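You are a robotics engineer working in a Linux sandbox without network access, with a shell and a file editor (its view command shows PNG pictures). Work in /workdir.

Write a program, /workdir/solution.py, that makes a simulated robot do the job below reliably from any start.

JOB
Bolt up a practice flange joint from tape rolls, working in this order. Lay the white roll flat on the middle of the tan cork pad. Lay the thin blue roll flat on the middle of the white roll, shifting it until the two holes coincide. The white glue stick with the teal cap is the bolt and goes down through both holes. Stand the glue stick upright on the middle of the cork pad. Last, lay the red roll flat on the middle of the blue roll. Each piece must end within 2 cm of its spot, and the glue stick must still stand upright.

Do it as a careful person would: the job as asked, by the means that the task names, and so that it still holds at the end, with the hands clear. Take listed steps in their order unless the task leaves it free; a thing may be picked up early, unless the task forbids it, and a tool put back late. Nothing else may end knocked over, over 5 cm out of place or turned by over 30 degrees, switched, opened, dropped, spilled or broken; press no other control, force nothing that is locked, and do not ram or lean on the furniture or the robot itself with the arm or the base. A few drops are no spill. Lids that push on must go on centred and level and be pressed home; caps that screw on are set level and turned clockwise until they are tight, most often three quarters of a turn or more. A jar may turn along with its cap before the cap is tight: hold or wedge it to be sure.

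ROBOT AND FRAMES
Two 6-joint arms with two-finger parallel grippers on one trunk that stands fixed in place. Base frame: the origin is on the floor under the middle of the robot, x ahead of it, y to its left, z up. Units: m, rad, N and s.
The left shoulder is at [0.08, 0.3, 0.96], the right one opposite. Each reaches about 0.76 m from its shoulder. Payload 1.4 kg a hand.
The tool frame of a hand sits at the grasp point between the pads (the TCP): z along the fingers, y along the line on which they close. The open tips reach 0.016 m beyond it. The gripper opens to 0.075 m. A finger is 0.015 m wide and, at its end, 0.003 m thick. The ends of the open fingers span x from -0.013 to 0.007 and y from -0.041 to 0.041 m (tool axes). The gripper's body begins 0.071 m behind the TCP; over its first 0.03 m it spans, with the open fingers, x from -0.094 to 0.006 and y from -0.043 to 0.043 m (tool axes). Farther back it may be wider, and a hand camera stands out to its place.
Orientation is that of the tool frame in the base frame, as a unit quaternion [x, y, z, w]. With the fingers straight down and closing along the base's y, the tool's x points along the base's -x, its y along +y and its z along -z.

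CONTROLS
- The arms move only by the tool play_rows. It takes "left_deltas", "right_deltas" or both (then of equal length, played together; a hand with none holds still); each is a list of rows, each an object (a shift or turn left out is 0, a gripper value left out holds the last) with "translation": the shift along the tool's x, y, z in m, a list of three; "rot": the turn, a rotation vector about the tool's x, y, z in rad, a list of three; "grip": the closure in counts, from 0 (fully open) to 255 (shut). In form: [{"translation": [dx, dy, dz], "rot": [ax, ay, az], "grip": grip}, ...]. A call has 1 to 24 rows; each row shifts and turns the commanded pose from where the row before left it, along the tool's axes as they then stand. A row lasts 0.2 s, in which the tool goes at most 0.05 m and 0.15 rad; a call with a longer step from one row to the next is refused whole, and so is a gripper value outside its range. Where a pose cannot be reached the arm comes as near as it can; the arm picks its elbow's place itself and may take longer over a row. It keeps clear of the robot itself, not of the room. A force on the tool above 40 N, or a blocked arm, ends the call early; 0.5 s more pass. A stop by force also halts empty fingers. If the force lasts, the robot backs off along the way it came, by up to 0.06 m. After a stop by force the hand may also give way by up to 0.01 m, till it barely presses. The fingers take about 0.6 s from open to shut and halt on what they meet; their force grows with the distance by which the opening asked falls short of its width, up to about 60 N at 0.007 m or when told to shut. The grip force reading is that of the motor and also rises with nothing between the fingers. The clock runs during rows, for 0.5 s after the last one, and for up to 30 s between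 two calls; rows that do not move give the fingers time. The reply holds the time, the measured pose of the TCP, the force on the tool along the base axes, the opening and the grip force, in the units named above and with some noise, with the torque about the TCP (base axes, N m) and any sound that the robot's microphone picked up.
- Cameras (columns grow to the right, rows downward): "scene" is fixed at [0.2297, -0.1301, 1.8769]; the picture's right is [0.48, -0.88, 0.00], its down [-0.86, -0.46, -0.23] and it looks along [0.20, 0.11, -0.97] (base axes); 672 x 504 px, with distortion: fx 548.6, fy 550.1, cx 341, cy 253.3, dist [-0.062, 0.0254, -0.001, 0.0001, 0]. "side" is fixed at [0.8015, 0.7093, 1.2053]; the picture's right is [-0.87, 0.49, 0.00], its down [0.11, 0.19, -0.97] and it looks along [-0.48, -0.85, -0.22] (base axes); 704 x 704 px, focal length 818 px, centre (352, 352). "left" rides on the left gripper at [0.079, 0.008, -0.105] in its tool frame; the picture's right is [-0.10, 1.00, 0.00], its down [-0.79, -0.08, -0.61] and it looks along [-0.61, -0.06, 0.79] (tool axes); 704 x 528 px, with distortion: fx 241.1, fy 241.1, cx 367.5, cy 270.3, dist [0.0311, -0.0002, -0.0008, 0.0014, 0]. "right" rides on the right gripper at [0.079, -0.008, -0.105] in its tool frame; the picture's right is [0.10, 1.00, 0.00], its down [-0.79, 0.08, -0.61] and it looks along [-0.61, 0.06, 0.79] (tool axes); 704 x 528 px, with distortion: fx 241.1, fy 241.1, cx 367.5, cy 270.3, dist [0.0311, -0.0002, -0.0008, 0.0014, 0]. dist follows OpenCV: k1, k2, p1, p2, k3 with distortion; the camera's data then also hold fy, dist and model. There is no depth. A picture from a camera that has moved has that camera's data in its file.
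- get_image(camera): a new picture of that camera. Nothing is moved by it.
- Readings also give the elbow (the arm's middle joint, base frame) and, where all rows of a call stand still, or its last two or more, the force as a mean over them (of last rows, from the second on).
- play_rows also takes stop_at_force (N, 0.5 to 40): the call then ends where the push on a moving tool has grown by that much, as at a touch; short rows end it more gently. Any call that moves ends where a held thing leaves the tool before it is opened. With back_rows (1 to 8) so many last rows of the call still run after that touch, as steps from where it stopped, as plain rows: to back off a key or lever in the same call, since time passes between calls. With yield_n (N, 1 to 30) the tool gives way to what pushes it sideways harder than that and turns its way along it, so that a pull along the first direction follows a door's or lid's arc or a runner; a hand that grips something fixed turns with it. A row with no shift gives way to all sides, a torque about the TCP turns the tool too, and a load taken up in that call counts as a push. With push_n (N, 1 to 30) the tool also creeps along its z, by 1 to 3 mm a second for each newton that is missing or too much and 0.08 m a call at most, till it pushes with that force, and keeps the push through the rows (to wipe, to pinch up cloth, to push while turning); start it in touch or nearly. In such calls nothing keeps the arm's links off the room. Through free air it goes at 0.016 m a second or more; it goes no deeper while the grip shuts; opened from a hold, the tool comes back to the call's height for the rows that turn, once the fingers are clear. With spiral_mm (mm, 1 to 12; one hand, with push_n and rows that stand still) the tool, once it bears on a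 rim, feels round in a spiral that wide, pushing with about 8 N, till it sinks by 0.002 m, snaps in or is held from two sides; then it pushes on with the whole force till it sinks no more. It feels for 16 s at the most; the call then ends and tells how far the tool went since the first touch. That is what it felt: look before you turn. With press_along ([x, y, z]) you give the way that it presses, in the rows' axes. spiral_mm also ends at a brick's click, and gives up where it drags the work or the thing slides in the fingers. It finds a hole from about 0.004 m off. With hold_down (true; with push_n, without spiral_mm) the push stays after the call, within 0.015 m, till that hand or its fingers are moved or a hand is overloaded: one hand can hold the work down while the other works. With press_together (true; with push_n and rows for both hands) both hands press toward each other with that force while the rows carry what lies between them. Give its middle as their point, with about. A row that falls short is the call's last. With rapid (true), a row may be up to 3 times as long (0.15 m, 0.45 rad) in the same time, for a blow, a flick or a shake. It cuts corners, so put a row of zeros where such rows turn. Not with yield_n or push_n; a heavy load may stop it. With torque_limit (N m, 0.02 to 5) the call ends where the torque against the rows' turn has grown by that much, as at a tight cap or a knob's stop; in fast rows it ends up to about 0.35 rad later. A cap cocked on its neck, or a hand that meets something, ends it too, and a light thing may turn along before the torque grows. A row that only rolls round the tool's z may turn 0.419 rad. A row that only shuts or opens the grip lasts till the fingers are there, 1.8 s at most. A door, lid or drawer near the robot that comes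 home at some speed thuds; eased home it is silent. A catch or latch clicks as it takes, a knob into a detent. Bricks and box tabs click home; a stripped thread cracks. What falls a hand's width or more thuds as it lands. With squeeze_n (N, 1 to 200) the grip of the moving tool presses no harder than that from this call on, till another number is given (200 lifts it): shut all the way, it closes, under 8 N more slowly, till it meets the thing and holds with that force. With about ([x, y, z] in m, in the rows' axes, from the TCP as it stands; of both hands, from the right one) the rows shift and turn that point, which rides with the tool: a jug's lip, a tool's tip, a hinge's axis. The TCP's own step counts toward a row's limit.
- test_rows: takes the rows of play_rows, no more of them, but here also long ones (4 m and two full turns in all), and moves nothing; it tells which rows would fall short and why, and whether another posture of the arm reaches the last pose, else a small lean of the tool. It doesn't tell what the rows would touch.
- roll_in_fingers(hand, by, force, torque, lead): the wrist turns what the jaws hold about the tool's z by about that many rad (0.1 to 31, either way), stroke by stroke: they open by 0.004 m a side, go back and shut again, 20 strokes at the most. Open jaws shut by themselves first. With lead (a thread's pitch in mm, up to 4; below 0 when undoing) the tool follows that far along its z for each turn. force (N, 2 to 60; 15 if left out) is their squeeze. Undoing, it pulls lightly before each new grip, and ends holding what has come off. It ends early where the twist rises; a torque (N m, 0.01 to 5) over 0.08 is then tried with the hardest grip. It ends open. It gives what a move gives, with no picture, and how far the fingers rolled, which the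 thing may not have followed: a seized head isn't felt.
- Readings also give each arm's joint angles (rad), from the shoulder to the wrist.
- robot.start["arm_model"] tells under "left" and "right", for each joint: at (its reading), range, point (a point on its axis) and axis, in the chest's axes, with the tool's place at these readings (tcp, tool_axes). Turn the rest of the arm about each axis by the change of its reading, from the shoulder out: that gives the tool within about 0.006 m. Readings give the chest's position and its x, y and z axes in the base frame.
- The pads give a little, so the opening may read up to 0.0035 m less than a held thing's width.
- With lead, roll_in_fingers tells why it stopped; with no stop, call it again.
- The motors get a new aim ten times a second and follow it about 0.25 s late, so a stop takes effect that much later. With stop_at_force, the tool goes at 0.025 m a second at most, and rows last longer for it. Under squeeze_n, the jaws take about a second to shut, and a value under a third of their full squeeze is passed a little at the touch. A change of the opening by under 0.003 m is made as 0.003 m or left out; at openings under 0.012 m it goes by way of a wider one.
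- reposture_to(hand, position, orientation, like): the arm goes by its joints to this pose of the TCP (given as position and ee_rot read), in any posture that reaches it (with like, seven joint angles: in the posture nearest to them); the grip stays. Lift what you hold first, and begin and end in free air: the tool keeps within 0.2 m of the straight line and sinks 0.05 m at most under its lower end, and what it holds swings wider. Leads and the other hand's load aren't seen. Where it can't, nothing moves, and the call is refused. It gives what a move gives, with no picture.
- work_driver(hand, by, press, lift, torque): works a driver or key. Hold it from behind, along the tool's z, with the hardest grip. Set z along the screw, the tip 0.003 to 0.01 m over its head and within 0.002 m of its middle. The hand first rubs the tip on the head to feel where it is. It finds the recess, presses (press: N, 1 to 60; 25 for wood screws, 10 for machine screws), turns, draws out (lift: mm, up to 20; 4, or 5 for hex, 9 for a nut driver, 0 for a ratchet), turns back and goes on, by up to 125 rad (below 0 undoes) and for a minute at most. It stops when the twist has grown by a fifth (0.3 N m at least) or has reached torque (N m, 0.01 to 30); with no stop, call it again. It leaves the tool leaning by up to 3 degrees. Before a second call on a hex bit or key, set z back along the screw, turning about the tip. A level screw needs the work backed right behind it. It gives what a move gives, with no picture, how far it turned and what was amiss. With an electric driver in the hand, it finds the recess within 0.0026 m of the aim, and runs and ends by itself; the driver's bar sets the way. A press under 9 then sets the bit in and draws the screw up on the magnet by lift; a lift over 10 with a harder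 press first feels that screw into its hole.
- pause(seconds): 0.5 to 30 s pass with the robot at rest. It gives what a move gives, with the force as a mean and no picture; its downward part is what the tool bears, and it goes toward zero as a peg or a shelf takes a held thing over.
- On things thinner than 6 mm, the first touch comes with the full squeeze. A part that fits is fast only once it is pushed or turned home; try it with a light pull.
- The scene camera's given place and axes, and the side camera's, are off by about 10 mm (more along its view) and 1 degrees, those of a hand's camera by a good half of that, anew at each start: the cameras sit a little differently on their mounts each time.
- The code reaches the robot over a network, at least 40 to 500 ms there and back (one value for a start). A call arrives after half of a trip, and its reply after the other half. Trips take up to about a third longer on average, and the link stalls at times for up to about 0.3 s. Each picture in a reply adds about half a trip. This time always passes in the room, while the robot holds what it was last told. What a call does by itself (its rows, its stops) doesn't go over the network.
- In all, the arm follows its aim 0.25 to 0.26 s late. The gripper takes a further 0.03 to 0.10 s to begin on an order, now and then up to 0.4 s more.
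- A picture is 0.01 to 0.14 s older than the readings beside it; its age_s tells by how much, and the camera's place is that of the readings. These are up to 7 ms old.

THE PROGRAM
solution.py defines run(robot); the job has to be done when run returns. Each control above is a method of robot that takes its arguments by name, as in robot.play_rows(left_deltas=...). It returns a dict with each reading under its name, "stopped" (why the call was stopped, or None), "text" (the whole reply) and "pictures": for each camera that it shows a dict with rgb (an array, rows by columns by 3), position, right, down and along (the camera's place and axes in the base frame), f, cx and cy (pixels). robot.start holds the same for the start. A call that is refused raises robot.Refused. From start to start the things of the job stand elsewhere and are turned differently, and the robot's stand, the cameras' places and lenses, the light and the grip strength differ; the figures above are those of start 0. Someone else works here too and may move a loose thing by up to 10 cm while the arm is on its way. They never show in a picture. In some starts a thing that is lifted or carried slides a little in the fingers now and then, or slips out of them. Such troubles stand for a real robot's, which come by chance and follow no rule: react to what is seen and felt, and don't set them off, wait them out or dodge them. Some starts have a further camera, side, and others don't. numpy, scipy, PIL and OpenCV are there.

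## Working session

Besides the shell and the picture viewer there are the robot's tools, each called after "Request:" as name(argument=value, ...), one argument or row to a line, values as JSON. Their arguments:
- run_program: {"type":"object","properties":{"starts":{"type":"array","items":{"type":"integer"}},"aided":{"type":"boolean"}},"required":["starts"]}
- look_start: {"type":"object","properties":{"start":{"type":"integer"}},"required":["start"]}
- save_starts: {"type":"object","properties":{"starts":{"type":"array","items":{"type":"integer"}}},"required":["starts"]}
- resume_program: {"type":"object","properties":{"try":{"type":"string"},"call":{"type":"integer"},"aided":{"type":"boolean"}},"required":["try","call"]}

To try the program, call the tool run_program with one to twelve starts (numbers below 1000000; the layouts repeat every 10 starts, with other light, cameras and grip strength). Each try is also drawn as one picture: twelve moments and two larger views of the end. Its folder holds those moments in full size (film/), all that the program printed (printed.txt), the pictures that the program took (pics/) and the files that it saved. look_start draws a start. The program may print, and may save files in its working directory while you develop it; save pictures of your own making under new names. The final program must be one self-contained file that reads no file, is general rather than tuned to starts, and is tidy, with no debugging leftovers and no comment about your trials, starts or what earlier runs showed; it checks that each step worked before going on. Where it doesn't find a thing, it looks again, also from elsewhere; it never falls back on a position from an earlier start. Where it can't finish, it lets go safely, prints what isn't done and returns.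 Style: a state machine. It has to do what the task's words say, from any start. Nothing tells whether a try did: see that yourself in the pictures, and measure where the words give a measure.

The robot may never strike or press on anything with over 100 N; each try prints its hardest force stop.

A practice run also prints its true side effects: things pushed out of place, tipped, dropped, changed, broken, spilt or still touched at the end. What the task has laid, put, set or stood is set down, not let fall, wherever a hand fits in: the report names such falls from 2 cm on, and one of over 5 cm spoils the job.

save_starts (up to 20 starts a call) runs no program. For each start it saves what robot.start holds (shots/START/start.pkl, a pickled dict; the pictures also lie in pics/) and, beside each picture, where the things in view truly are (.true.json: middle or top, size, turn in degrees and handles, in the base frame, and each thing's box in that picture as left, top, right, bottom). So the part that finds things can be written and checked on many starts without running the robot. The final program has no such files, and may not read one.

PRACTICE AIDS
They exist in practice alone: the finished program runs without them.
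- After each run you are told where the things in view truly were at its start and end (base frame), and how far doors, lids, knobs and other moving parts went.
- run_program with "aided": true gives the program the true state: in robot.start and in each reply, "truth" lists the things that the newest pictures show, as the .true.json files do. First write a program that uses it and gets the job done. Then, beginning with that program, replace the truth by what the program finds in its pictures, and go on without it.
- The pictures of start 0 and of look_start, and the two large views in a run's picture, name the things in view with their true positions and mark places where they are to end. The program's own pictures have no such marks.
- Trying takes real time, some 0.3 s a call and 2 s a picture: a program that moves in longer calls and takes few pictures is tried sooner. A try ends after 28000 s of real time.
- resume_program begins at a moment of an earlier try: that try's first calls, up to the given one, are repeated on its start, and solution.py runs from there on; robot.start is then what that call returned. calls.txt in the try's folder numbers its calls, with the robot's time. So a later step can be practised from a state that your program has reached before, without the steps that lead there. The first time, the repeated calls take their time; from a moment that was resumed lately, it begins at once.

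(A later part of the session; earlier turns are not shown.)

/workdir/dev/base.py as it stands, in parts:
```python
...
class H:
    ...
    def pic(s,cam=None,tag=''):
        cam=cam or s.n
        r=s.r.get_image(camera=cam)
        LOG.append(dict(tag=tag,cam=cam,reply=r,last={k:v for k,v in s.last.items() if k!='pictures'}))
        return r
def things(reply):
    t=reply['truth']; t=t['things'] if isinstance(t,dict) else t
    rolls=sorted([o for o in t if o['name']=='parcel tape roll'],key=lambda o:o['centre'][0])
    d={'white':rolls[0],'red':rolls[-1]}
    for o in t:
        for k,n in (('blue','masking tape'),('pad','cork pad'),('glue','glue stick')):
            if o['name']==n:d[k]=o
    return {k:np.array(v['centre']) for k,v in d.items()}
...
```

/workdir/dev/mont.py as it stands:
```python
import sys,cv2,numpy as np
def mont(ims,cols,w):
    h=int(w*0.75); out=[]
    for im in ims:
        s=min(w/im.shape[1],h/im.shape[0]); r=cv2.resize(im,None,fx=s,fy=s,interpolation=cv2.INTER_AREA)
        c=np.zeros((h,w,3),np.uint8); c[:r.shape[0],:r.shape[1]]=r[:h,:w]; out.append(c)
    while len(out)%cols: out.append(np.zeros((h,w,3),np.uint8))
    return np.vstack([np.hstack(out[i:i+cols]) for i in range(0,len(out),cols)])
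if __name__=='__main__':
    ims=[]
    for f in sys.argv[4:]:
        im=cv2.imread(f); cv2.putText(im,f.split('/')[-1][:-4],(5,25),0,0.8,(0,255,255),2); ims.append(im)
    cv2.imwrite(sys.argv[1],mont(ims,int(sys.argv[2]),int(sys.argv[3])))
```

```bash
cd /workdir; head -24 runs/005_start9/printed.txt
```

```text
0.26399321960989836 0.25217416600437087 0.07400069026882458 0.24030200941583968 [-0.044  -0.     -0.1663] 0.020000249998437525 (array([-0.0045,  0.4687,  1.6267,  1.0463,  0.008 , -0.0045]), np.float64(0.11904848798131706)) [-0.003, 0.468, 0.0, 1.628, 1.045, 1.564, -0.003]
dq [   1  -15  113 -129  -78   58] trail [  1  -8   9 -13  -2   2] mm [ 0  0 -2] 
dq [  -1   52 -165   99   86  -62] trail [  1  11 -12  14   4   0] mm [ 0 -1  3] 
dq [-27  24 -60  36  22 -16] trail [ -3  10 -12  10   4   0] mm [-1  1  2] 
dq [  8 -20  39 -19  -6   4] trail [ 3 -7  5 -1 -2  5] mm [ 2 -1 -1] 
dq [0 0 0 0 0 0] trail [ 1 -9  8 -4  0  2] mm [ 2  0 -2] 
dq [-38 -81 190 -77  50 -40] trail [ -5 -14  11  -9   6  -3] mm [ 1  2 -3] 
dq [  17   58 -208  149   36  -27] trail [  3  10 -13  11   7  -8] mm [-1 -2  1] 
dq [ 8 12 -6 -7 -7  5] trail [ 0  8 -6  3  1 -2] mm [-1  0  2] 
dq [  7 -13  16  -3  -6   4] trail [ 2 -4 10 -2 -2  2] mm [ 2 -1  2] 
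dq [0 0 0 0 0 0] trail [ 2 -4  8 -1 -1  1] mm [2 0 1] 
dq [  13   42    3  -40 -115   87] trail [ 3 18 -1 -3 -8  7] mm [-3 -1  8] 
dq [ 20 -88  59  26 -31  23] trail [  3 -15  14  -1  -8  10] mm [ 3  0 -1] 
dq [ 22 -23   3  20 -17  13] trail [  0 -13  15   0  -5   7] mm [3 1 0] 
dq [ 12 -10  30 -19  -9   7] trail [  3 -17  17 -16  -6  10] mm [ 2  0 -3] 
dq [0 0 0 0 0 0] trail [  4 -14  12 -14  -8  10] mm [ 1 -1 -4] 
dq [-67 119 -34 -42  81 -63] trail [-5 11 -8 -8  2 -3] mm [-4  1  1] 
dq [ 34 -96  79  17  15 -12] trail [ 3 -8 10  3  4 -2] mm [ 3 -1  1] 
dq [-11  29  -3 -25   9  -7] trail [-2 12  2 -8  3 -2] mm [-2  0  5] 
dq [10  8 -7 -1 -8  7] trail [  3   9  -1 -11   1   3] mm [-3 -2  2] 
dq [0 0 0 0 0 0] trail [  3   9  -1 -10  -2   3] mm [-3 -2  2] 
dq [  43   28 -135   48  -67   53] trail [  3  14 -12   6  -4   4] mm [-2 -1  3] 
dq [-42 -38  72 -32  27 -20] trail [ -5 -14   8 -14   8  -1] mm [ 0  1 -5] 
0.26399232943401973 0.25228240128871454 0.07398285237441854 0.24011952659154834 [-0.044  -0.     -0.1664] 0.020000249998437525 (array([0.0034, 0.4687, 1.6257, 1.0512, 0.006 , 0.0034]), np.float64(0.11894551062248032)) [-0.005, 0.468, 0.0, 1.627, 1.051, 1.576, -0.003]
```

```bash
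cd /workdir; cat > dev/col.py <<'EOF'
import pickle,json,numpy as np,cv2,sys
sys.path.insert(0,'dev')
from base import things
def proj(p,P):
    R=np.array([p['right'],p['down'],p['along']]); 
    uv,_=cv2.projectPoints(np.atleast_2d(P).astype(float),cv2.Rodrigues(R)[0],-R@p['position'],np.array([[p['f'],0,p['cx']],[0,p.get('fy',p['f']),p['cy']],[0,0,1]]),np.array(p.get('dist',np.zeros(5))))
    return uv[:,0]
for s in range(20):
    d=pickle.load(open(f'shots/{s}/start.pkl','rb')); p=d['pictures']['scene']; im=p['rgb'].astype(float)
    t=json.load(open(f'shots/{s}/pics/000_scene.true.json'))
    T=things({'truth':t})
    out=[]
    for k in ('white','red','blue','pad','glue'):
        b=[o for o in t['things'] if np.allclose(o['centre'],T[k])][0]['box']
        px=im[b[1]:b[3],b[0]:b[2]].reshape(-1,3)+4
        u=np.log(px[:,0]/px[:,1]);v=np.log(px[:,2]/px[:,1])
        sc={'white':px.min(1),'red':u,'blue':v-u,'pad':px[:,1],'glue':-u}[k]
        q={'white':.85,'red':.8,'blue':.8,'pad':.7,'glue':.88}[k]
        m=np.median(px[sc>=np.quantile(sc,q)],0)
        out.append(f"{k} {m[1]:3.0f} {np.log(m[0]/m[1]):5.2f} {np.log(m[2]/m[1]):5.2f}")
    uv=proj(p,T['pad']+np.c_[np.random.uniform(0.08,0.2,300),np.random.uniform(-.1,.2,300),np.zeros(300)]).astype(int)
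    m=np.median(im[uv[:,1].clip(0,503),uv[:,0].clip(0,671)],0)+4
    print(s,' | '.join(out),f"| table {m[1]:3.0f} {np.log(m[0]/m[1]):5.2f} {np.log(m[2]/m[1]):5.2f}")
EOF
python3 dev/col.py; python3 dev/mont.py m.png 4 480 $(for s in 10 12 14 15 16 18 19 21; do ls runs/004_start$s/pics/*left.png | sed -n '4p;5p'; done)
```

```text
0 white 259  0.00  0.00 | red  70  1.27 -0.09 | blue 146 -0.40  0.51 | pad 237  0.09 -0.31 | glue  97 -0.91  0.02 | table 132  0.20 -0.12
1 white 247  0.00 -0.03 | red  36  1.50 -0.51 | blue 152 -0.31  0.32 | pad 210  0.11 -0.32 | glue 196 -0.59 -0.03 | table 137  0.22 -0.27
2 white 259  0.00 -0.02 | red  31  1.63 -0.49 | blue 153 -0.30  0.34 | pad 222  0.13 -0.32 | glue 134 -0.62 -0.07 | table 145  0.23 -0.23
3 white 259  0.00  0.00 | red  36  1.61 -0.45 | blue 143 -0.34  0.43 | pad 225  0.14 -0.34 | glue 204 -0.63 -0.03 | table 130  0.27 -0.19
4 white 236  0.02 -0.05 | red  54  1.36 -0.23 | blue 120 -0.31  0.41 | pad 185  0.15 -0.43 | glue 164 -0.69 -0.06 | table 102  0.25 -0.28
5 white 235  0.03 -0.04 | red  25  1.63 -0.45 | blue 101 -0.40  0.53 | pad 175  0.17 -0.43 | glue  61 -1.02 -0.03 | table  97  0.28 -0.22
6 white 220  0.01 -0.03 | red  42  1.38 -0.18 | blue 100 -0.39  0.52 | pad 167  0.16 -0.39 | glue 140 -0.77  0.00 | table  84  0.19 -0.20
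7 white 246  0.00 -0.01 | red  29  1.60 -0.32 | blue 134 -0.38  0.43 | pad 201  0.11 -0.29 | glue 181 -0.66  0.02 | table 120  0.21 -0.15
8 white 240  0.02 -0.02 | red  56  1.34 -0.09 | blue 128 -0.35  0.43 | pad 191  0.14 -0.30 | glue 174 -0.72  0.03 | table 107  0.23 -0.14
9 white 258  0.00 -0.02 | red  68  1.24 -0.13 | blue 153 -0.29  0.36 | pad 213  0.12 -0.29 | glue 200 -0.64  0.01 | table 132  0.23 -0.17
10 white 245  0.01 -0.04 | red  60  1.29 -0.18 | blue 134 -0.33  0.40 | pad 199  0.12 -0.37 | glue 149 -0.85 -0.02 | table 115  0.22 -0.24
11 white 259  0.00  0.00 | red  80  1.13 -0.08 | blue 167 -0.36  0.35 | pad 225  0.10 -0.23 | glue 146 -0.72  0.03 | table 148  0.17 -0.12
12 white 259  0.00  0.00 | red  77  1.17 -0.14 | blue 155 -0.31  0.36 | pad 221  0.12 -0.31 | glue 162 -0.77  0.01 | table 130  0.21 -0.18
13 white 235  0.04 -0.08 | red  19  1.96 -0.55 | blue 117 -0.30  0.43 | pad 189  0.18 -0.45 | glue 160 -0.67 -0.09 | table 102  0.32 -0.29
14 white 233  0.03 -0.03 | red  42  1.43 -0.18 | blue 108 -0.35  0.49 | pad 177  0.17 -0.39 | glue 155 -0.73 -0.01 | table  98  0.26 -0.20
15 white 220  0.02 -0.03 | red  47  1.41 -0.14 | blue 112 -0.30  0.45 | pad 168  0.16 -0.38 | glue 150 -0.77  0.00 | table  92  0.26 -0.18
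16 white 259 -0.00  0.00 | red  32  1.55 -0.26 | blue 139 -0.41  0.47 | pad 210  0.10 -0.31 | glue 198 -0.72  0.03 | table 116  0.18 -0.16
17 white 224  0.00 -0.05 | red  55  1.28 -0.20 | blue 103 -0.36  0.47 | pad 173  0.15 -0.43 | glue 146 -0.72 -0.06 | table  95  0.27 -0.26
18 white 257  0.01 -0.03 | red  79  1.11 -0.14 | blue 154 -0.32  0.33 | pad 214  0.11 -0.28 | glue 170 -0.59 -0.01 | table 136  0.22 -0.20
19 white 233  0.02 -0.03 | red  60  1.29 -0.16 | blue 125 -0.36  0.45 | pad 190  0.14 -0.34 | glue 170 -0.73  0.00 | table 109  0.24 -0.19
```

View /workdir/m.png

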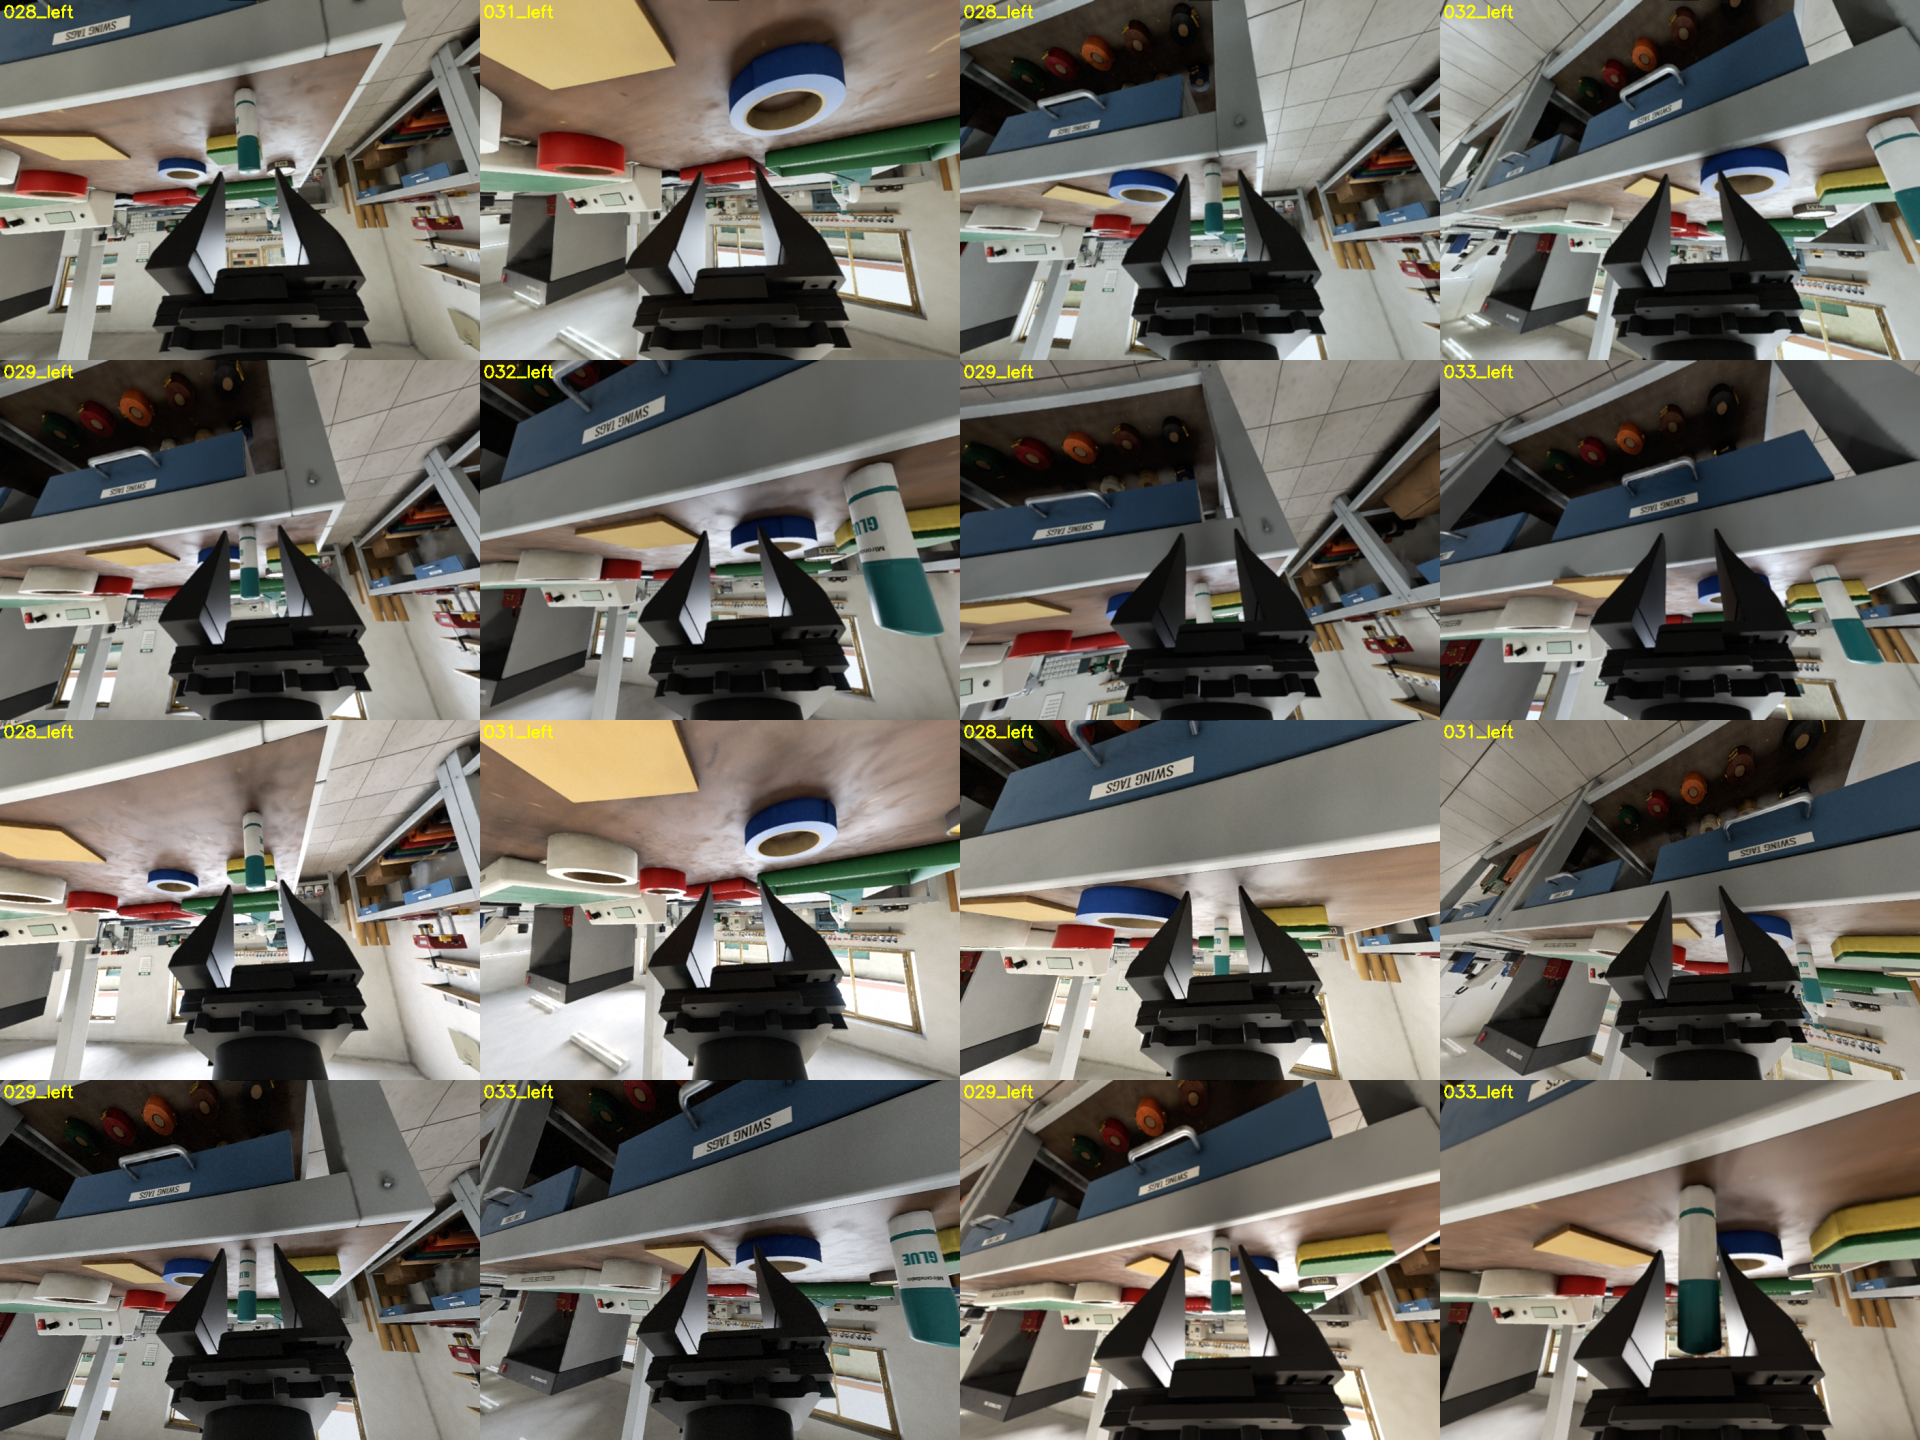

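```bash
cd /workdir; python3 -c "
import cv2,numpy as np,glob
fs=sorted(glob.glob('runs/003_start7/pics/*right.png'))
out=[]
for f in (fs[1],fs[2]):
    d=cv2.imread(f)[220:460,170:580]
    d=(255*(d/255.)**0.5).astype(np.uint8)
    d=cv2.resize(d,None,fx=3,fy=3,interpolation=cv2.INTER_CUBIC)
    for x in range(180,580,20):
        cv2.line(d,((x-170)*3+1,0),((x-170)*3+1,12),(0,255,255),1); cv2.putText(d,str(x),((x-170)*3-14,26),0,0.45,(0,0,255),1)
        for y in range(240,460,20): cv2.circle(d,((x-170)*3+1,(y-220)*3+1),1,(0,255,255),-1)
    for y in range(240,460,20): cv2.putText(d,str(y),(0,(y-220)*3+5),0,0.45,(0,0,255),1)
    out.append(d)
cv2.imwrite('m.png',np.vstack(out))
"
```

```text
(no output)
```

View /workdir/m.png

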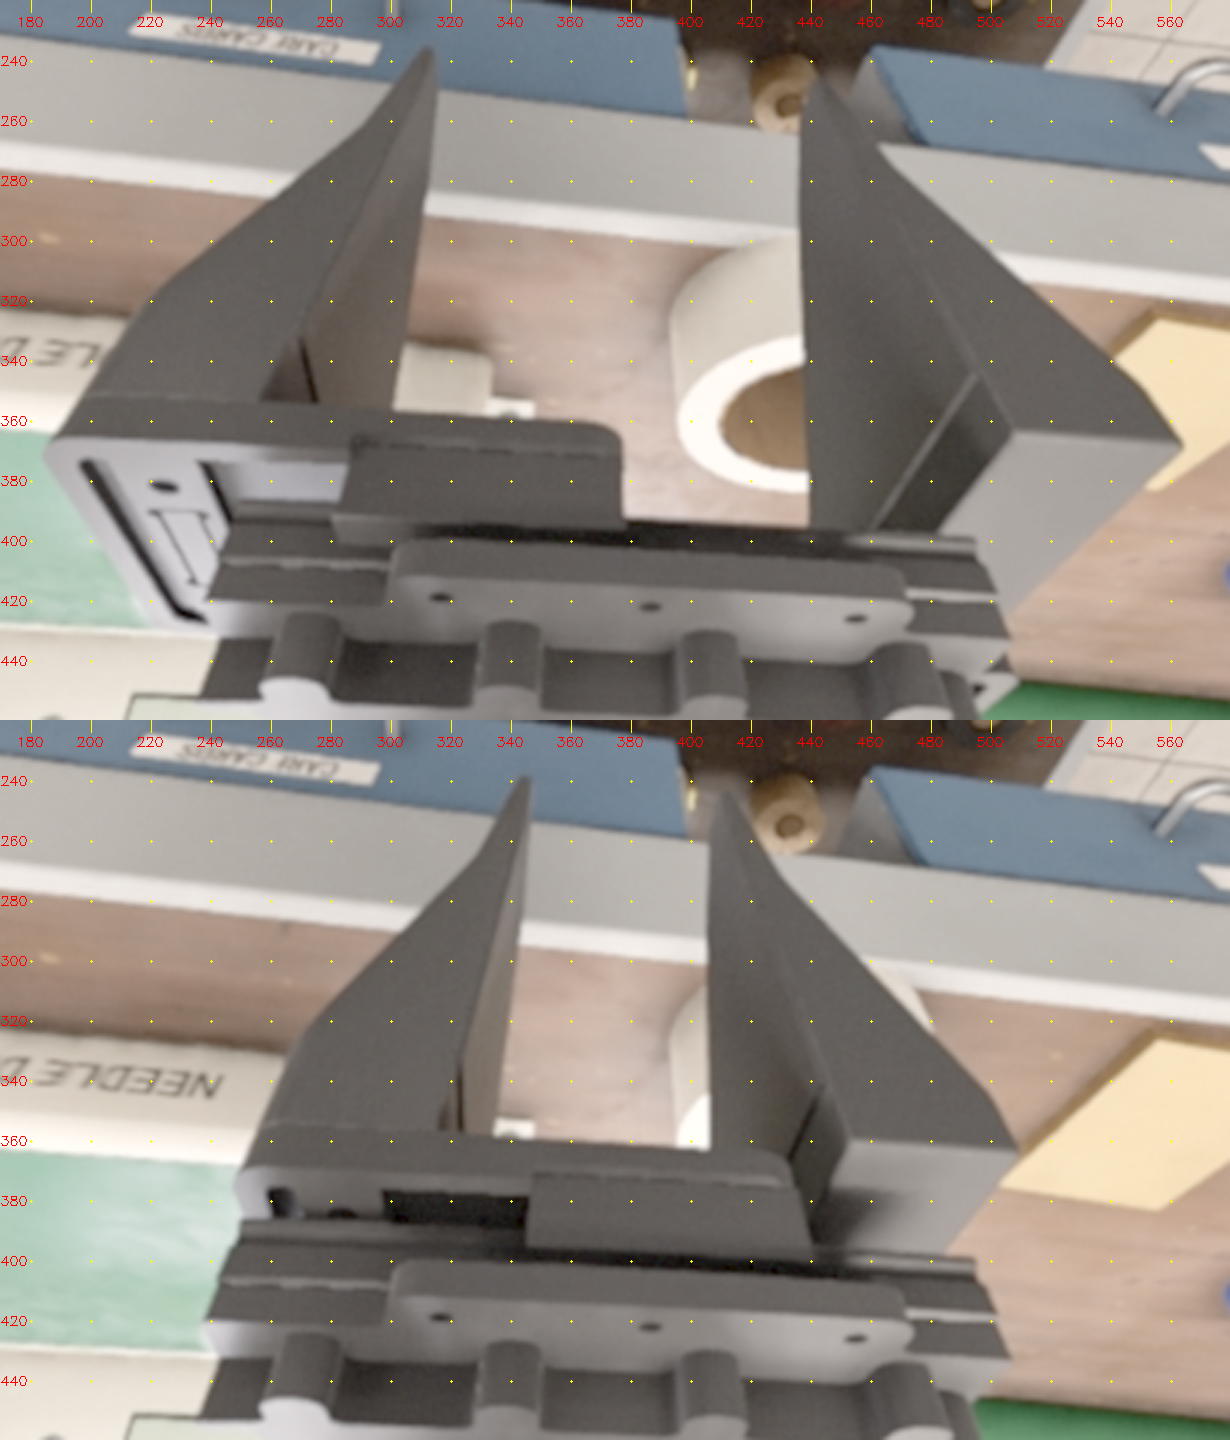

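```bash
cd /workdir; cat > dev/p0_head.py <<'EOF'
"""Bolts up a practice flange joint: white roll, blue roll, glue stick and red roll on a cork pad.

The overhead camera keeps a map of the bench. Each hand's camera measures a part relative to the
fingers just before they take it or set it down. A state machine looks, takes the first step of
the job that is not done, does it and looks again.
"""
from dataclasses import dataclass, replace

import cv2
import numpy as np
from scipy.spatial.transform import Rotation

UP = np.array([0.0, 0.0, 1.0])
BENCH_Z = 0.90
BORE = 0.038
RADIUS = {"white": 0.055, "blue": 0.056, "red": 0.055, "stick": 0.012}
HEIGHT = {"white": 0.048, "blue": 0.025, "red": 0.048, "stick": 0.097, "pad": 0.008}
FACE_BORE = {"white": 0.0388, "blue": 0.0412, "red": 0.0388}  # where a roll's colour ends
PAD_HALF = np.array([0.060, 0.045])
CAP_LENGTH = 0.040
ROLLS = ("white", "blue", "red")


# ---------------------------------------------------------------------------------- geometry

def unit(v):
    return v / (np.linalg.norm(v, axis=-1, keepdims=True) + 1e-12)


def turn(rotvec):
    return Rotation.from_rotvec(rotvec).as_matrix()


def rotvec(matrix):
    return Rotation.from_matrix(matrix).as_rotvec()


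def swing(a, b):
    """The shortest turn that takes direction a to direction b."""
    normal = np.cross(a, b)
    return turn(unit(normal) * np.arctan2(np.linalg.norm(normal), a @ b))


def heading(angle):
    return np.array([np.cos(angle), np.sin(angle), 0.0])


def apart(a, b):
    """Level distance between two points."""
    return float(np.hypot(a[0] - b[0], a[1] - b[1]))


def ramp(x, low, high):
    return np.clip((x - low) / (high - low), 0.0, 1.0)


@dataclass
class Pose:
    p: np.ndarray
    R: np.ndarray

    def __matmul__(self, other):
        return Pose(self.p + self.R @ other.p, self.R @ other.R)

    def inverse(self):
        return Pose(-self.R.T @ self.p, self.R.T)

    def apply(self, points):
        return points @ self.R.T + self.p

    def shifted(self, by):
        return Pose(self.p + by, self.R)

    def toward(self, other, share):
        return Pose(self.p + share * (other.p - self.p),
                    self.R @ turn(share * rotvec(self.R.T @ other.R)))

    @property
    def axis(self):
        return self.R[:, 2]

    @property
    def lean(self):
        return float(np.arccos(np.clip(self.R[2, 2], -1.0, 1.0)))


EOF
cat > dev/p1_vision.py <<'EOF'
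# ------------------------------------------------------------------------------------ vision

COLOURS = ("white", "blue", "red", "tan", "teal", "dark")


def colour_maps(rgb):
    """How well each pixel fits each of COLOURS, from 0 to 1."""
    r, g, b = np.moveaxis(rgb + 4.0, -1, 0)
    u, v = np.log(r / g), np.log(b / g)
    bright = rgb.max(axis=-1)
    maps = [
        ramp(np.abs(u), 0.19, 0.11) * ramp(np.abs(v + 0.07), 0.27, 0.17) * ramp(g, 60, 95),
        ramp(v - u, 0.15, 0.33) * ramp(v, 0.08, 0.18) * ramp(bright, 15, 30),
        ramp(u + 0.5 * np.minimum(v + 0.1, 0.3).clip(-0.2), 0.40, 0.62) * ramp(bright, 25, 45),
        ramp(u + v, -0.03, -0.11) * ramp(u, 0.02, 0.07) * ramp(u, 0.60, 0.45) * ramp(g, 45, 70),
        ramp(u, -0.18, -0.36) * ramp(np.abs(v), 0.24, 0.13),
        ramp(bright, 125, 80) * ramp(np.abs(u), 0.32, 0.2) * ramp(np.abs(v), 0.36, 0.22),
    ]
    return np.stack(maps, axis=-1).astype(np.float32)


class View:
    """One picture, with its camera's pose in the frame in which things are to be measured."""

    def __init__(self, picture, camera=None):
        self.rgb = cv2.GaussianBlur(picture["rgb"].astype(np.float32), (0, 0), 0.7)
        self.tone = np.sqrt(self.rgb)
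        self.colour = colour_maps(self.rgb)
        self.hidden = np.zeros(self.rgb.shape[:2], np.uint8)
        self.camera = camera or self.given_pose(picture)
        self.focal = np.array([picture["f"], picture.get("fy", picture["f"])])
        self.centre = np.array([picture["cx"], picture["cy"]])
        self.dist = np.array(picture.get("dist", np.zeros(5)), float)

    @staticmethod
    def given_pose(picture):
        axes = np.array([picture["right"], picture["down"], picture["along"]]).T
        return Pose(np.array(picture["position"], float), turn(rotvec(axes)))

    def project(self, points):
        local = (points - self.camera.p) @ self.camera.R
        depth = np.maximum(local[..., 2], 1e-3)
        x, y = np.clip(local[..., 0] / depth, -2, 2), np.clip(local[..., 1] / depth, -2, 2)
        k1, k2, p1, p2, k3 = self.dist
        r2 = x * x + y * y
        gain = 1 + r2 * (k1 + r2 * (k2 + r2 * k3))
        bent = np.stack([x * gain + 2 * p1 * x * y + p2 * (r2 + 2 * x * x),
                         y * gain + p1 * (r2 + 2 * y * y) + 2 * p2 * x * y], axis=-1)
        return bent * self.focal + self.centre

    def sample(self, layer, pixels):
        """Values of a layer at a two-dimensional array of pixels; zero outside the picture."""
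        return cv2.remap(layer, pixels.astype(np.float32), None, cv2.INTER_LINEAR)

    def shows(self, pixels, border=3):
        rows, cols = self.hidden.shape
        x, y = np.moveaxis(np.rint(pixels).astype(int), -1, 0)
        inside = (x >= border) & (x < cols - border) & (y >= border) & (y < rows - border)
        return inside & (self.hidden[y.clip(0, rows - 1), x.clip(0, cols - 1)] == 0)

    def hide(self, points, grow=3):
        """Masks the outline of a convex body that stands in front of what is sought."""
        hull = cv2.convexHull(np.rint(self.project(points)).astype(np.int32))
        cv2.fillConvexPoly(self.hidden, hull, 1)
        cv2.polylines(self.hidden, [hull], True, 1, 2 * grow)


class Edges:
    """Points along the visible edges of a model, each with the colour that lies on its inside."""

    def __init__(self):
        self.rows = []

    def add(self, points, inward, colour, crease=False):
        if len(points) > 1:
            along = unit(np.gradient(points, axis=0))
            kind = np.tile([COLOURS.index(colour), crease], (len(points), 1))
            self.rows.append(np.hstack([points, along, np.broadcast_to(inward, points.shape), kind]))

    def line(self, a, b, count, inward, colour, crease=False):
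        shares = (np.arange(count)[:, None] + 0.5) / count
        self.add(a + shares * (b - a), inward, colour, crease)

    def arc(self, radius, z, start, end, count, inward, colour, crease=False):
        """inward: the radial and the axial part of the way from the edge into the colour."""
        angles = start + (end - start) * (np.arange(count) + 0.5) / max(count, 1)
        radial = np.column_stack([np.cos(angles), np.sin(angles), np.zeros(count)])
        self.add(radius * radial + z * UP, inward[0] * radial + inward[1] * UP, colour, crease)

    def table(self):
        return np.vstack(self.rows)


def cylinder_sides(edges, eye, radius, low, high, count, colour):
    """Adds the two side outlines; returns the bearing of the eye and the half arc that faces it."""
    bearing = np.arctan2(eye[1], eye[0])
    half = np.arccos(min(1.0, radius / (np.hypot(eye[0], eye[1]) + 1e-9)))
    if half > 0.3:
        for angle in (bearing - half, bearing + half):
            out = heading(angle)
            edges.line(radius * out + low * UP, radius * out + high * UP, count, -out, colour)
    return bearing, half


def roll_edges(name, eye):
    edges, radius, top = Edges(), RADIUS[name], HEIGHT[name] / 2
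    distance = np.linalg.norm(eye)
    flank = np.hypot(eye[0], eye[1]) / distance * HEIGHT[name] / distance
    bearing, half = cylinder_sides(edges, eye, radius, -top, top, int(min(12, 60 * flank)), name)
    near, count = (bearing - half, bearing + half), int(22 * half)
    edges.arc(radius, -top, *near, count, (-0.05, 1), name)
    if eye[2] > top + 0.05 * distance:
        edges.arc(radius, top, near[1], near[0] + 2 * np.pi, int(11 * (np.pi - half) * 2),
                  (-1, 0), name)
        edges.arc(FACE_BORE[name], top, 0, 2 * np.pi, 48, (1, 0), name)
        if flank > 0.06:
            edges.arc(radius, top, *near, count, (0, -1), name, crease=True)
    else:
        edges.arc(radius, top, *near, count, (0, -1), name, crease=eye[2] > top - 0.05 * distance)
    return edges.table()


def stick_edges(eye):
    edges, radius, top = Edges(), RADIUS["stick"], HEIGHT["stick"] / 2
    seam = top - CAP_LENGTH
    cylinder_sides(edges, eye, radius, -top + 0.002, seam, 14, "white")
    bearing, half = cylinder_sides(edges, eye, radius, seam, top - 0.003, 12, "teal")
    near, far = (bearing - 0.8 * half, bearing + 0.8 * half), (bearing + half, bearing - half + 2 * np.pi)
    edges.arc(radius, seam, *near, 8, (0, 1), "teal")
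    edges.arc(radius, -top, *near, 8, (0, 1), "white")
    edges.arc(radius - 0.002, top, *(far if eye[2] > top else near), 8, (-0.3, -1), "teal")
    return edges.table()


def pad_edges(eye):
    edges, top = Edges(), HEIGHT["pad"] / 2
    corners = np.array([[1, 1, 0], [-1, 1, 0], [-1, -1, 0], [1, -1, 0]]) * np.append(PAD_HALF, 0)
    for a, b in zip(corners, np.roll(corners, -1, axis=0)):
        inward = unit(np.cross(UP, b - a))
        facing = (eye - a) @ inward < 0
        edges.line(a + (-top if facing else top) * UP, b + (-top if facing else top) * UP, 24,
                   inward, "tan")
        if facing and (a - eye) @ inward / (eye @ eye) > 1.5:
            edges.line(a + top * UP, b + top * UP, 12, inward, "tan", crease=True)
    return edges.table()


def part_model(name):
    if name in ROLLS:
        return lambda eye: roll_edges(name, eye)
    return stick_edges if name == "stick" else pad_edges


def laid_out(view, model, pose):
    """The model's edge points at a pose: places, pixels, outward picture normals and kinds."""
    table = model(pose.inverse().apply(view.camera.p))
    points = pose.apply(table[:, :3])
    pixels = view.project(points)
    along = unit(view.project(points + 1e-4 * table[:, 3:6] @ pose.R.T) - pixels)
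    inward = view.project(points + 1e-4 * table[:, 6:9] @ pose.R.T) - pixels
    normals = along[:, ::-1] * [1, -1]
    normals *= -np.sign(np.sum(normals * inward, axis=1, keepdims=True))
    return points, pixels, normals, table[:, 9].astype(int), table[:, 10] > 0


def edge_strength(view, inner, outer, colour, crease):
    """How much pairs of pixels look like the two sides of an edge; edge points run along axis 0."""
    own_in, own_out = np.zeros(inner.shape[:2]), np.zeros(inner.shape[:2])
    for k in np.unique(colour):
        layer = np.ascontiguousarray(view.colour[..., k])
        own_in[colour == k] = view.sample(layer, inner[colour == k])
        own_out[colour == k] = view.sample(layer, outer[colour == k])
    step = np.linalg.norm(view.sample(view.tone, inner) - view.sample(view.tone, outer), axis=-1)
    alike = np.where(crease[:, None], 0.0, 0.45 * own_out)
    return own_in * (1 - alike) * step / (step + 1.2) * view.shows(inner) * view.shows(outer)


def search(view, model, pose, spread, reach):
    """Samples poses round a guess and returns the few that fit the picture best."""
    points, _, normals, colour, crease = laid_out(view, model, pose)
    thin = slice(None, None, 2)
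    arms, normals = (points - pose.p)[thin, None], normals[thin, None]
    random = np.random.default_rng(0)
    trials = random.normal(size=(2500, 6)) * spread
    for stage, share in enumerate((0.3, 0.12, 0.0)):
        moved = arms + np.cross(trials[:, 3:], arms) + trials[:, :3] + pose.p
        pixels, gap = view.project(moved), max(2.0, reach * (1 - 0.25 * stage))
        score = edge_strength(view, pixels - gap * normals, pixels + gap * normals,
                              colour[thin], crease[thin]).mean(axis=0)
        score -= 0.002 * np.sum((trials / spread) ** 2, axis=1)
        best = trials[np.argsort(-score)[:20]]
        trials = np.vstack([best, np.repeat(best, 40, axis=0)
                            + random.normal(size=(800, 6)) * spread * share * [1, 1, 1, 2, 2, 2]])
    return [Pose(pose.p + t[:3], turn(t[3:]) @ pose.R) for t in best[[0, 6, 19]]]


def find_edges(view, pixels, normals, colour, crease, reach):
    """For each edge point, how far along its normal the picture's edge lies, and how clear it is."""
    steps = np.arange(-reach - 1, reach + 1.01, 0.5)
    line = pixels[:, None] + steps[:, None] * normals[:, None]
    across = normals[:, None]
    slope = np.linalg.norm(view.sample(view.tone, line + across) - view.sample(view.tone, line - across),
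                           axis=-1)
    strength = edge_strength(view, line - 2.2 * across, line + 2.2 * across, colour, crease)
    peak = (slope >= np.roll(slope, 1, axis=1)) & (slope > np.roll(slope, -1, axis=1))
    peak[:, [0, -1]] = False
    merit = strength * peak * slope / (slope + 0.6)
    k = np.argmax(merit * np.exp(-0.5 * (steps / reach) ** 2), axis=1).clip(1, len(steps) - 2)
    rows = np.arange(len(k))
    before, at, after = slope[rows, k - 1], slope[rows, k], slope[rows, k + 1]
    offset = steps[k] + 0.25 * (after - before) / np.maximum(2 * at - before - after, 1e-6)
    return offset.clip(-reach - 1, reach + 1), ramp(merit[rows, k], 0.05, 0.3)


@dataclass
class Fit:
    pose: Pose
    share: float   # of the edge points in view, the share that lies on an edge of the picture
    seen: float    # the share of all edge points that do
    error: np.ndarray  # standard deviations of the shift and the turn


def refine(views, pose, prior, spread, reach):
    """Draws the models of (view, model) pairs that share one pose onto the pictures' edges."""
    for reach in (reach, reach, 0.7 * reach, 0.5 * reach, 3, 2.5, 2.5):
        reach = max(reach, 2.5)
        slopes, offsets, weights, shown = [], [], [], []
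        for view, model in views:
            points, pixels, normals, colour, crease = laid_out(view, model, pose)
            offset, weight = find_edges(view, pixels, normals, colour, crease, reach)
            shift = np.stack([np.sum((view.project(points + 1e-5 * e) - pixels) * normals, axis=1)
                              for e in np.eye(3)], axis=1) / 1e-5
            slopes.append(np.hstack([shift, np.cross(points - pose.p, shift)]))
            offsets.append(offset)
            weights.append(weight)
            shown.append(view.shows(pixels))
        slope, offset, weight, shown = (np.concatenate(a) for a in (slopes, offsets, weights, shown))
        pull = np.append(prior.p - pose.p, rotvec(prior.R @ pose.R.T))
        step = np.zeros(6)
        for scale in (0.7 * reach, 0.4 * reach, 0.3 * reach):
            trust = 0.15 * weight / (1 + ((offset - slope @ step) / scale) ** 2) ** 2
            information = slope.T @ (trust[:, None] * slope) + np.diag(spread ** -2.0)
            step = np.linalg.solve(information, slope.T @ (trust * offset) + pull / spread ** 2)
        pose = Pose(pose.p + step[:3], turn(step[3:]) @ pose.R)
    hits = np.sum(weight * ramp(np.abs(offset - slope @ step), 2.0, 1.0))
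    return Fit(pose, hits / max(shown.sum(), 20), hits / len(shown),
               np.sqrt(np.diag(np.linalg.inv(information))))


def locate(view, model, guess, shift, twist, reach):
    """The best fit of a model near a guess; shift and twist say how far off the guess may be."""
    spread = np.append(np.broadcast_to(shift, 3), np.broadcast_to(twist, 3))
    fits = [refine([(view, model)], start, guess, spread, reach)
            for start in search(view, model, guess, spread, reach)]
    return max(fits, key=lambda fit: fit.seen)


EOF
cat > dev/lib.py <<'EOF'
import glob,pickle,json,sys,time
for _f in sorted(glob.glob('/workdir/dev/p[0-9]_*.py')): exec(compile(open(_f).read(),_f,'exec'))
np.set_printoptions(precision=4,suppress=True,linewidth=170)
from mont import mont
def overlay(im,view,model,pose,col=(0,255,0)):
    pts,px,n,c,cr=laid_out(view,model,pose)
    off,w=find_edges(view,px,n,c,cr,2.5)
    for p,o,ww,s in zip(px,off,w,view.shows(px)):
        if s: cv2.circle(im,tuple(np.rint(p*16).astype(int).tolist()),18,col if (ww>.5 and abs(o)<1.5) else (255,0,255),-1,cv2.LINE_AA,4)
    return im
def bgr(pic): return np.ascontiguousarray(pic['rgb'][...,::-1])
def tcp_pose(l,n): return Pose(np.array(l[n+'_position']),Rotation.from_quat(l[n+'_ee_rot']).as_matrix())
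EOF
cat > dev/fing.py <<'EOF'
from lib import *
from scipy.optimize import least_squares
data={}
for f in sorted(glob.glob('/workdir/runs/00[234]*/log.pkl')):
    for e in pickle.load(open(f,'rb')):
        n=e['cam']
        if n in('left','right') and e['tag'] not in ('grip','lift','over','set','down','open','drag'):
            data.setdefault((f.split('/')[-2],n),[]).append((e['reply']['pictures'][n],e['last'][n+'_width'],tcp_pose(e['last'],n)))
M={n:[] for n in('left','right')}
for (r,n),L in data.items():
    for p,w,t in L:
        m=t.inverse()@View.given_pose(p); M[n].append(np.r_[m.p,rotvec(m.R)])
for n in M: print(n,np.median(M[n],0).round(5),np.std(M[n],0))
NOM={n:Pose(np.median(M[n],0)[:3],turn(np.median(M[n],0)[3:])) for n in M}
pairs={'lo':[((310,236),(342,239)),((290,263),(328,266)),((226,314),(274,321)),((186,367),(249,369))],
 'li':[((315,256),(346,257)),((301,355),(335,357))],
 'ro':[((444,242),(413,244)),((465,272),(429,271)),((549,347),(501,344)),((564,368),(509,364))],
 'ri':[((436,270),(406,270)),((438.5,358),(406,358))],
 'rack':[((310,357.5),(369,361)),((365,360.5),(422,364))]}
v=View(data[('003_start7','right')][0][0],NOM['right'])
V={}
for k,L in pairs.items():
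    s=1 if k in('ro','ri') else -1
    V[k]=np.array([least_squares(lambda P:np.r_[v.project(P+[0,s*0.0375,0])-a,v.project(P+[0,s*0.0185,0])-b],[0,0,-0.03]).x for a,b in L])
    print(k,V[k].tolist() and V[k].round(4).tolist())
pickle.dump((data,{n:(m.p,m.R) for n,m in NOM.items()},V),open('/tmp/fing.pkl','wb')) if 0 else None
EOF
cd dev; python3 fing.py
```

```text
left [ 0.0791  0.0078 -0.105  -0.4969 -0.5473  1.6015] [0.0003 0.0003 0.0002 0.0014 0.0014 0.0011]
right [ 0.0793 -0.0074 -0.1043 -0.5333 -0.4842  1.4155] [0.0006 0.0006 0.0004 0.0018 0.0018 0.001 ]
lo [[0.0045, 0.003, 0.0217], [0.0043, -0.0018, -0.006], [-0.0008, -0.0197, -0.0378], [0.003, -0.0197, -0.062]]
li [[-0.0071, 0.0061, 0.0188], [-0.0445, 0.0047, -0.026]]
ro [[0.006, 0.0092, 0.0228], [0.0059, 0.0134, -0.0049], [0.0039, 0.0337, -0.0466], [0.0081, 0.0293, -0.058]]
ri [[-0.0098, 0.0071, 0.0159], [-0.0431, 0.0084, -0.0244]]
rack [[0.0083, 0.0185, -0.0601], [0.0075, 0.0363, -0.0597]]
```

```bash
cd /workdir/dev; cat >> fing.py <<'EOF'
for k in V: V[k]=V[k]-[0,0.0062,0.004]
def model(V,w,mir):
    e=Edges()
    for k,P in V.items():
        s=1 if k in('ro','ri') else -1
        inw={'lo':(0,1,0),'li':(0,-1,0),'ro':(0,-1,0),'ri':(0,1,0),'rack':(0,0,-1)}[k]
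        P=(P+[0,s*w/2,0])*[1,mir,1]
        if k in('li','ri','rack') and w<0.03: continue
        for a,b in zip(P[:-1],P[1:]): e.line(a,b,14 if k in('li','ri') else 8,np.array(inw)*[1,mir,1],'dark')
    return e.table()
I=Pose(np.zeros(3),np.eye(3)); SP=np.r_[[0.006]*3,[0.012]*3]
views={key:[(View(p,NOM[key[1]]),w) for p,w,t in L[:4]] for key,L in data.items()}
mir=lambda key:1 if key[1]=='right' else -1
def models(key,V): return [(v,(lambda eye,w=w:model(V,w,mir(key)))) for v,w in views[key]]
poses={}
for key in views:
    c=[locate(v,m,I,0.006,0.008,5).pose for v,m in models(key,V)[:2]]
    f=max((refine(models(key,V),p,I,SP,5) for p in c),key=lambda f:f.seen); poses[key]=f.pose
keys=list(views); names=list(V); 
def unpack(x):
    W={};i=0
    for k in names: n=V[k].size; W[k]=x[i:i+n].reshape(-1,3); i+=n
    return W,x[i:].reshape(-1,6)
for it in range(4):
    obs=[]
    for j,key in enumerate(keys):
        for (v,m),(_,w) in zip(models(key,V),views[key]):
            pts,px,n,c,cr=laid_out(v,m,poses[key]); off,wt=find_edges(v,px,n,c,cr,4 if it<2 else 2.5)
            obs.append((j,key,v,w,px+off[:,None]*n,n,wt))
    x0=np.r_[np.concatenate([V[k].ravel() for k in names]),np.concatenate([np.r_[poses[k].p,rotvec(poses[k].R)] for k in keys])]
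    nv=sum(V[k].size for k in names)
    def res(x):
        W,Q=unpack(x); r=[]; cache={}
        for j,key,v,w,px,n,wt in obs:
            ck=(round(w,4),key[1])
            if ck not in cache: cache[ck]=model(W,w,mir(key))[:,:3]
            P=Pose(Q[j,:3],turn(Q[j,3:])).apply(cache[ck])
            d=np.sum((v.project(P)-px)*n,1)*wt; r.append(np.sign(d)*np.sqrt(np.log1p(d*d/0.5)*0.5))
        sym=np.r_[W['lo'][0,1]+W['ro'][0,1],W['lo'][1,1]+W['ro'][1,1],W['li'][:,1]+W['ri'][:,1]]/0.0003
        return np.r_[np.concatenate(r),(Q/SP).ravel()*0.7,(x-x0)[:nv]/0.003,sym]
    s=least_squares(res,x0,x_scale=0.001,max_nfev=8); V,Q=unpack(s.x)
    for j,key in enumerate(keys): poses[key]=Pose(Q[j,:3],turn(Q[j,3:]))
    print(it,s.cost)
for k in V: print(k,V[k].round(4).tolist())
ims=[]
for key in keys:
    f=refine(models(key,V),poses[key],I,SP,3)
    print(key,(f.pose.p*1e3).round(1),np.degrees(rotvec(f.pose.R)).round(1),round(f.share,2),(f.error[:3]*1e3).round(1))
    v,m=models(key,V)[1]; ims.append(overlay(bgr(data[key][1][0]),v,m,f.pose)[200:470,190:550])
cv2.imwrite('../m.png',mont(ims[:12],4,400))
EOF
time python3 fing.py | tail -32
```

```text
li [[-0.0071, 0.0061, 0.0188], [-0.0445, 0.0047, -0.026]]
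ro [[0.006, 0.0092, 0.0228], [0.0059, 0.0134, -0.0049], [0.0039, 0.0337, -0.0466], [0.0081, 0.0293, -0.058]]
ri [[-0.0098, 0.0071, 0.0159], [-0.0431, 0.0084, -0.0244]]
rack [[0.0083, 0.0185, -0.0601], [0.0075, 0.0363, -0.0597]]
0 422.42622505996576
1 444.4418588256088
2 354.3933284471083
3 341.60951150353674
lo [[0.0059, -0.002, 0.0188], [0.0066, -0.0071, -0.0123], [0.0053, -0.0237, -0.0492], [0.0038, -0.0247, -0.07]]
li [[-0.0072, 0.0002, 0.0134], [-0.0462, -0.002, -0.0285]]
ro [[0.0064, 0.002, 0.0169], [0.0068, 0.0071, -0.0123], [0.0069, 0.0245, -0.0538], [0.0069, 0.0246, -0.0616]]
ri [[-0.0085, -0.0001, 0.0122], [-0.0443, 0.002, -0.028]]
rack [[0.0075, 0.0124, -0.064], [0.0077, 0.0299, -0.064]]
('002_start1', 'right') [-8.2  1.  -3. ] [-0.2  0.2  0.1] 0.27 [0.8 0.4 0.4]
('003_start3', 'right') [ 4.5 -8.  -1.9] [-0.2  0.1 -0. ] 0.71 [0.4 0.2 0.3]
('003_start7', 'right') [0.2 6.1 4.2] [-0.4 -0.1 -0.4] 0.74 [0.3 0.2 0.3]
('004_start10', 'right') [10.  -1.5 -8.4] [-0.2  0.1  0.1] 0.86 [0.2 0.2 0.2]
('004_start10', 'left') [ 1.6 -1.  -7.4] [ 0.4 -0.2  0.1] 0.85 [0.2 0.2 0.2]
('004_start12', 'right') [-5.1 -8.4  2.8] [ 0.3 -0.1  0.3] 0.94 [0.3 0.2 0.2]
('004_start12', 'left') [-4.4  1.8 -2.7] [ 0.3 -0.1  0.1] 0.95 [0.3 0.2 0.2]
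('004_start14', 'right') [ 8.4 -1.4 -0.2] [0.3 0.1 0.1] 0.92 [0.2 0.2 0.2]
('004_start14', 'left') [-0.1  1.8 -2.9] [ 0.7 -0.1 -0.3] 0.91 [0.2 0.2 0.2]
('004_start15', 'right') [ 5.1 -4.3  1.9] [-0.4 -0.1  0.2] 0.95 [0.2 0.2 0.2]
('004_start15', 'left') [-1.9 -1.6 -4. ] [ 0.2 -0.5  0.2] 0.97 [0.2 0.2 0.2]
('004_start16', 'right') [-2.3 -0.3  1.3] [0.1 0.4 0.2] 0.9 [0.3 0.2 0.2]
('004_start16', 'left') [1.1 4.5 3.7] [ 0.2  0.2 -0.3] 0.81 [0.3 0.2 0.2]
('004_start18', 'right') [-4.2 -1.3  6. ] [-0.5 -0.3  0.3] 0.94 [0.3 0.2 0.3]
('004_start18', 'left') [-2.6  3.   0.1] [ 0.3 -0.1 -0.5] 0.95 [0.3 0.2 0.2]
('004_start19', 'right') [ 6.9 -2.1 -8.2] [-0.5 -0.1  0.1] 0.92 [0.2 0.2 0.2]
('004_start19', 'left') [-0.4 -1.1  1.3] [ 0.4 -0.1 -0.3] 0.94 [0.3 0.2 0.2]
('004_start21', 'right') [ 0.5 -6.1  3.5] [ 0.1 -0.1  0.6] 0.88 [0.3 0.2 0.2]
('004_start21', 'left') [  7.1   0.5 -13.6] [-0.1  0.3 -0. ] 0.88 [0.2 0.2 0.2]
real	1m57.212s
user	1m57.693s
sys	0m2.273s
```

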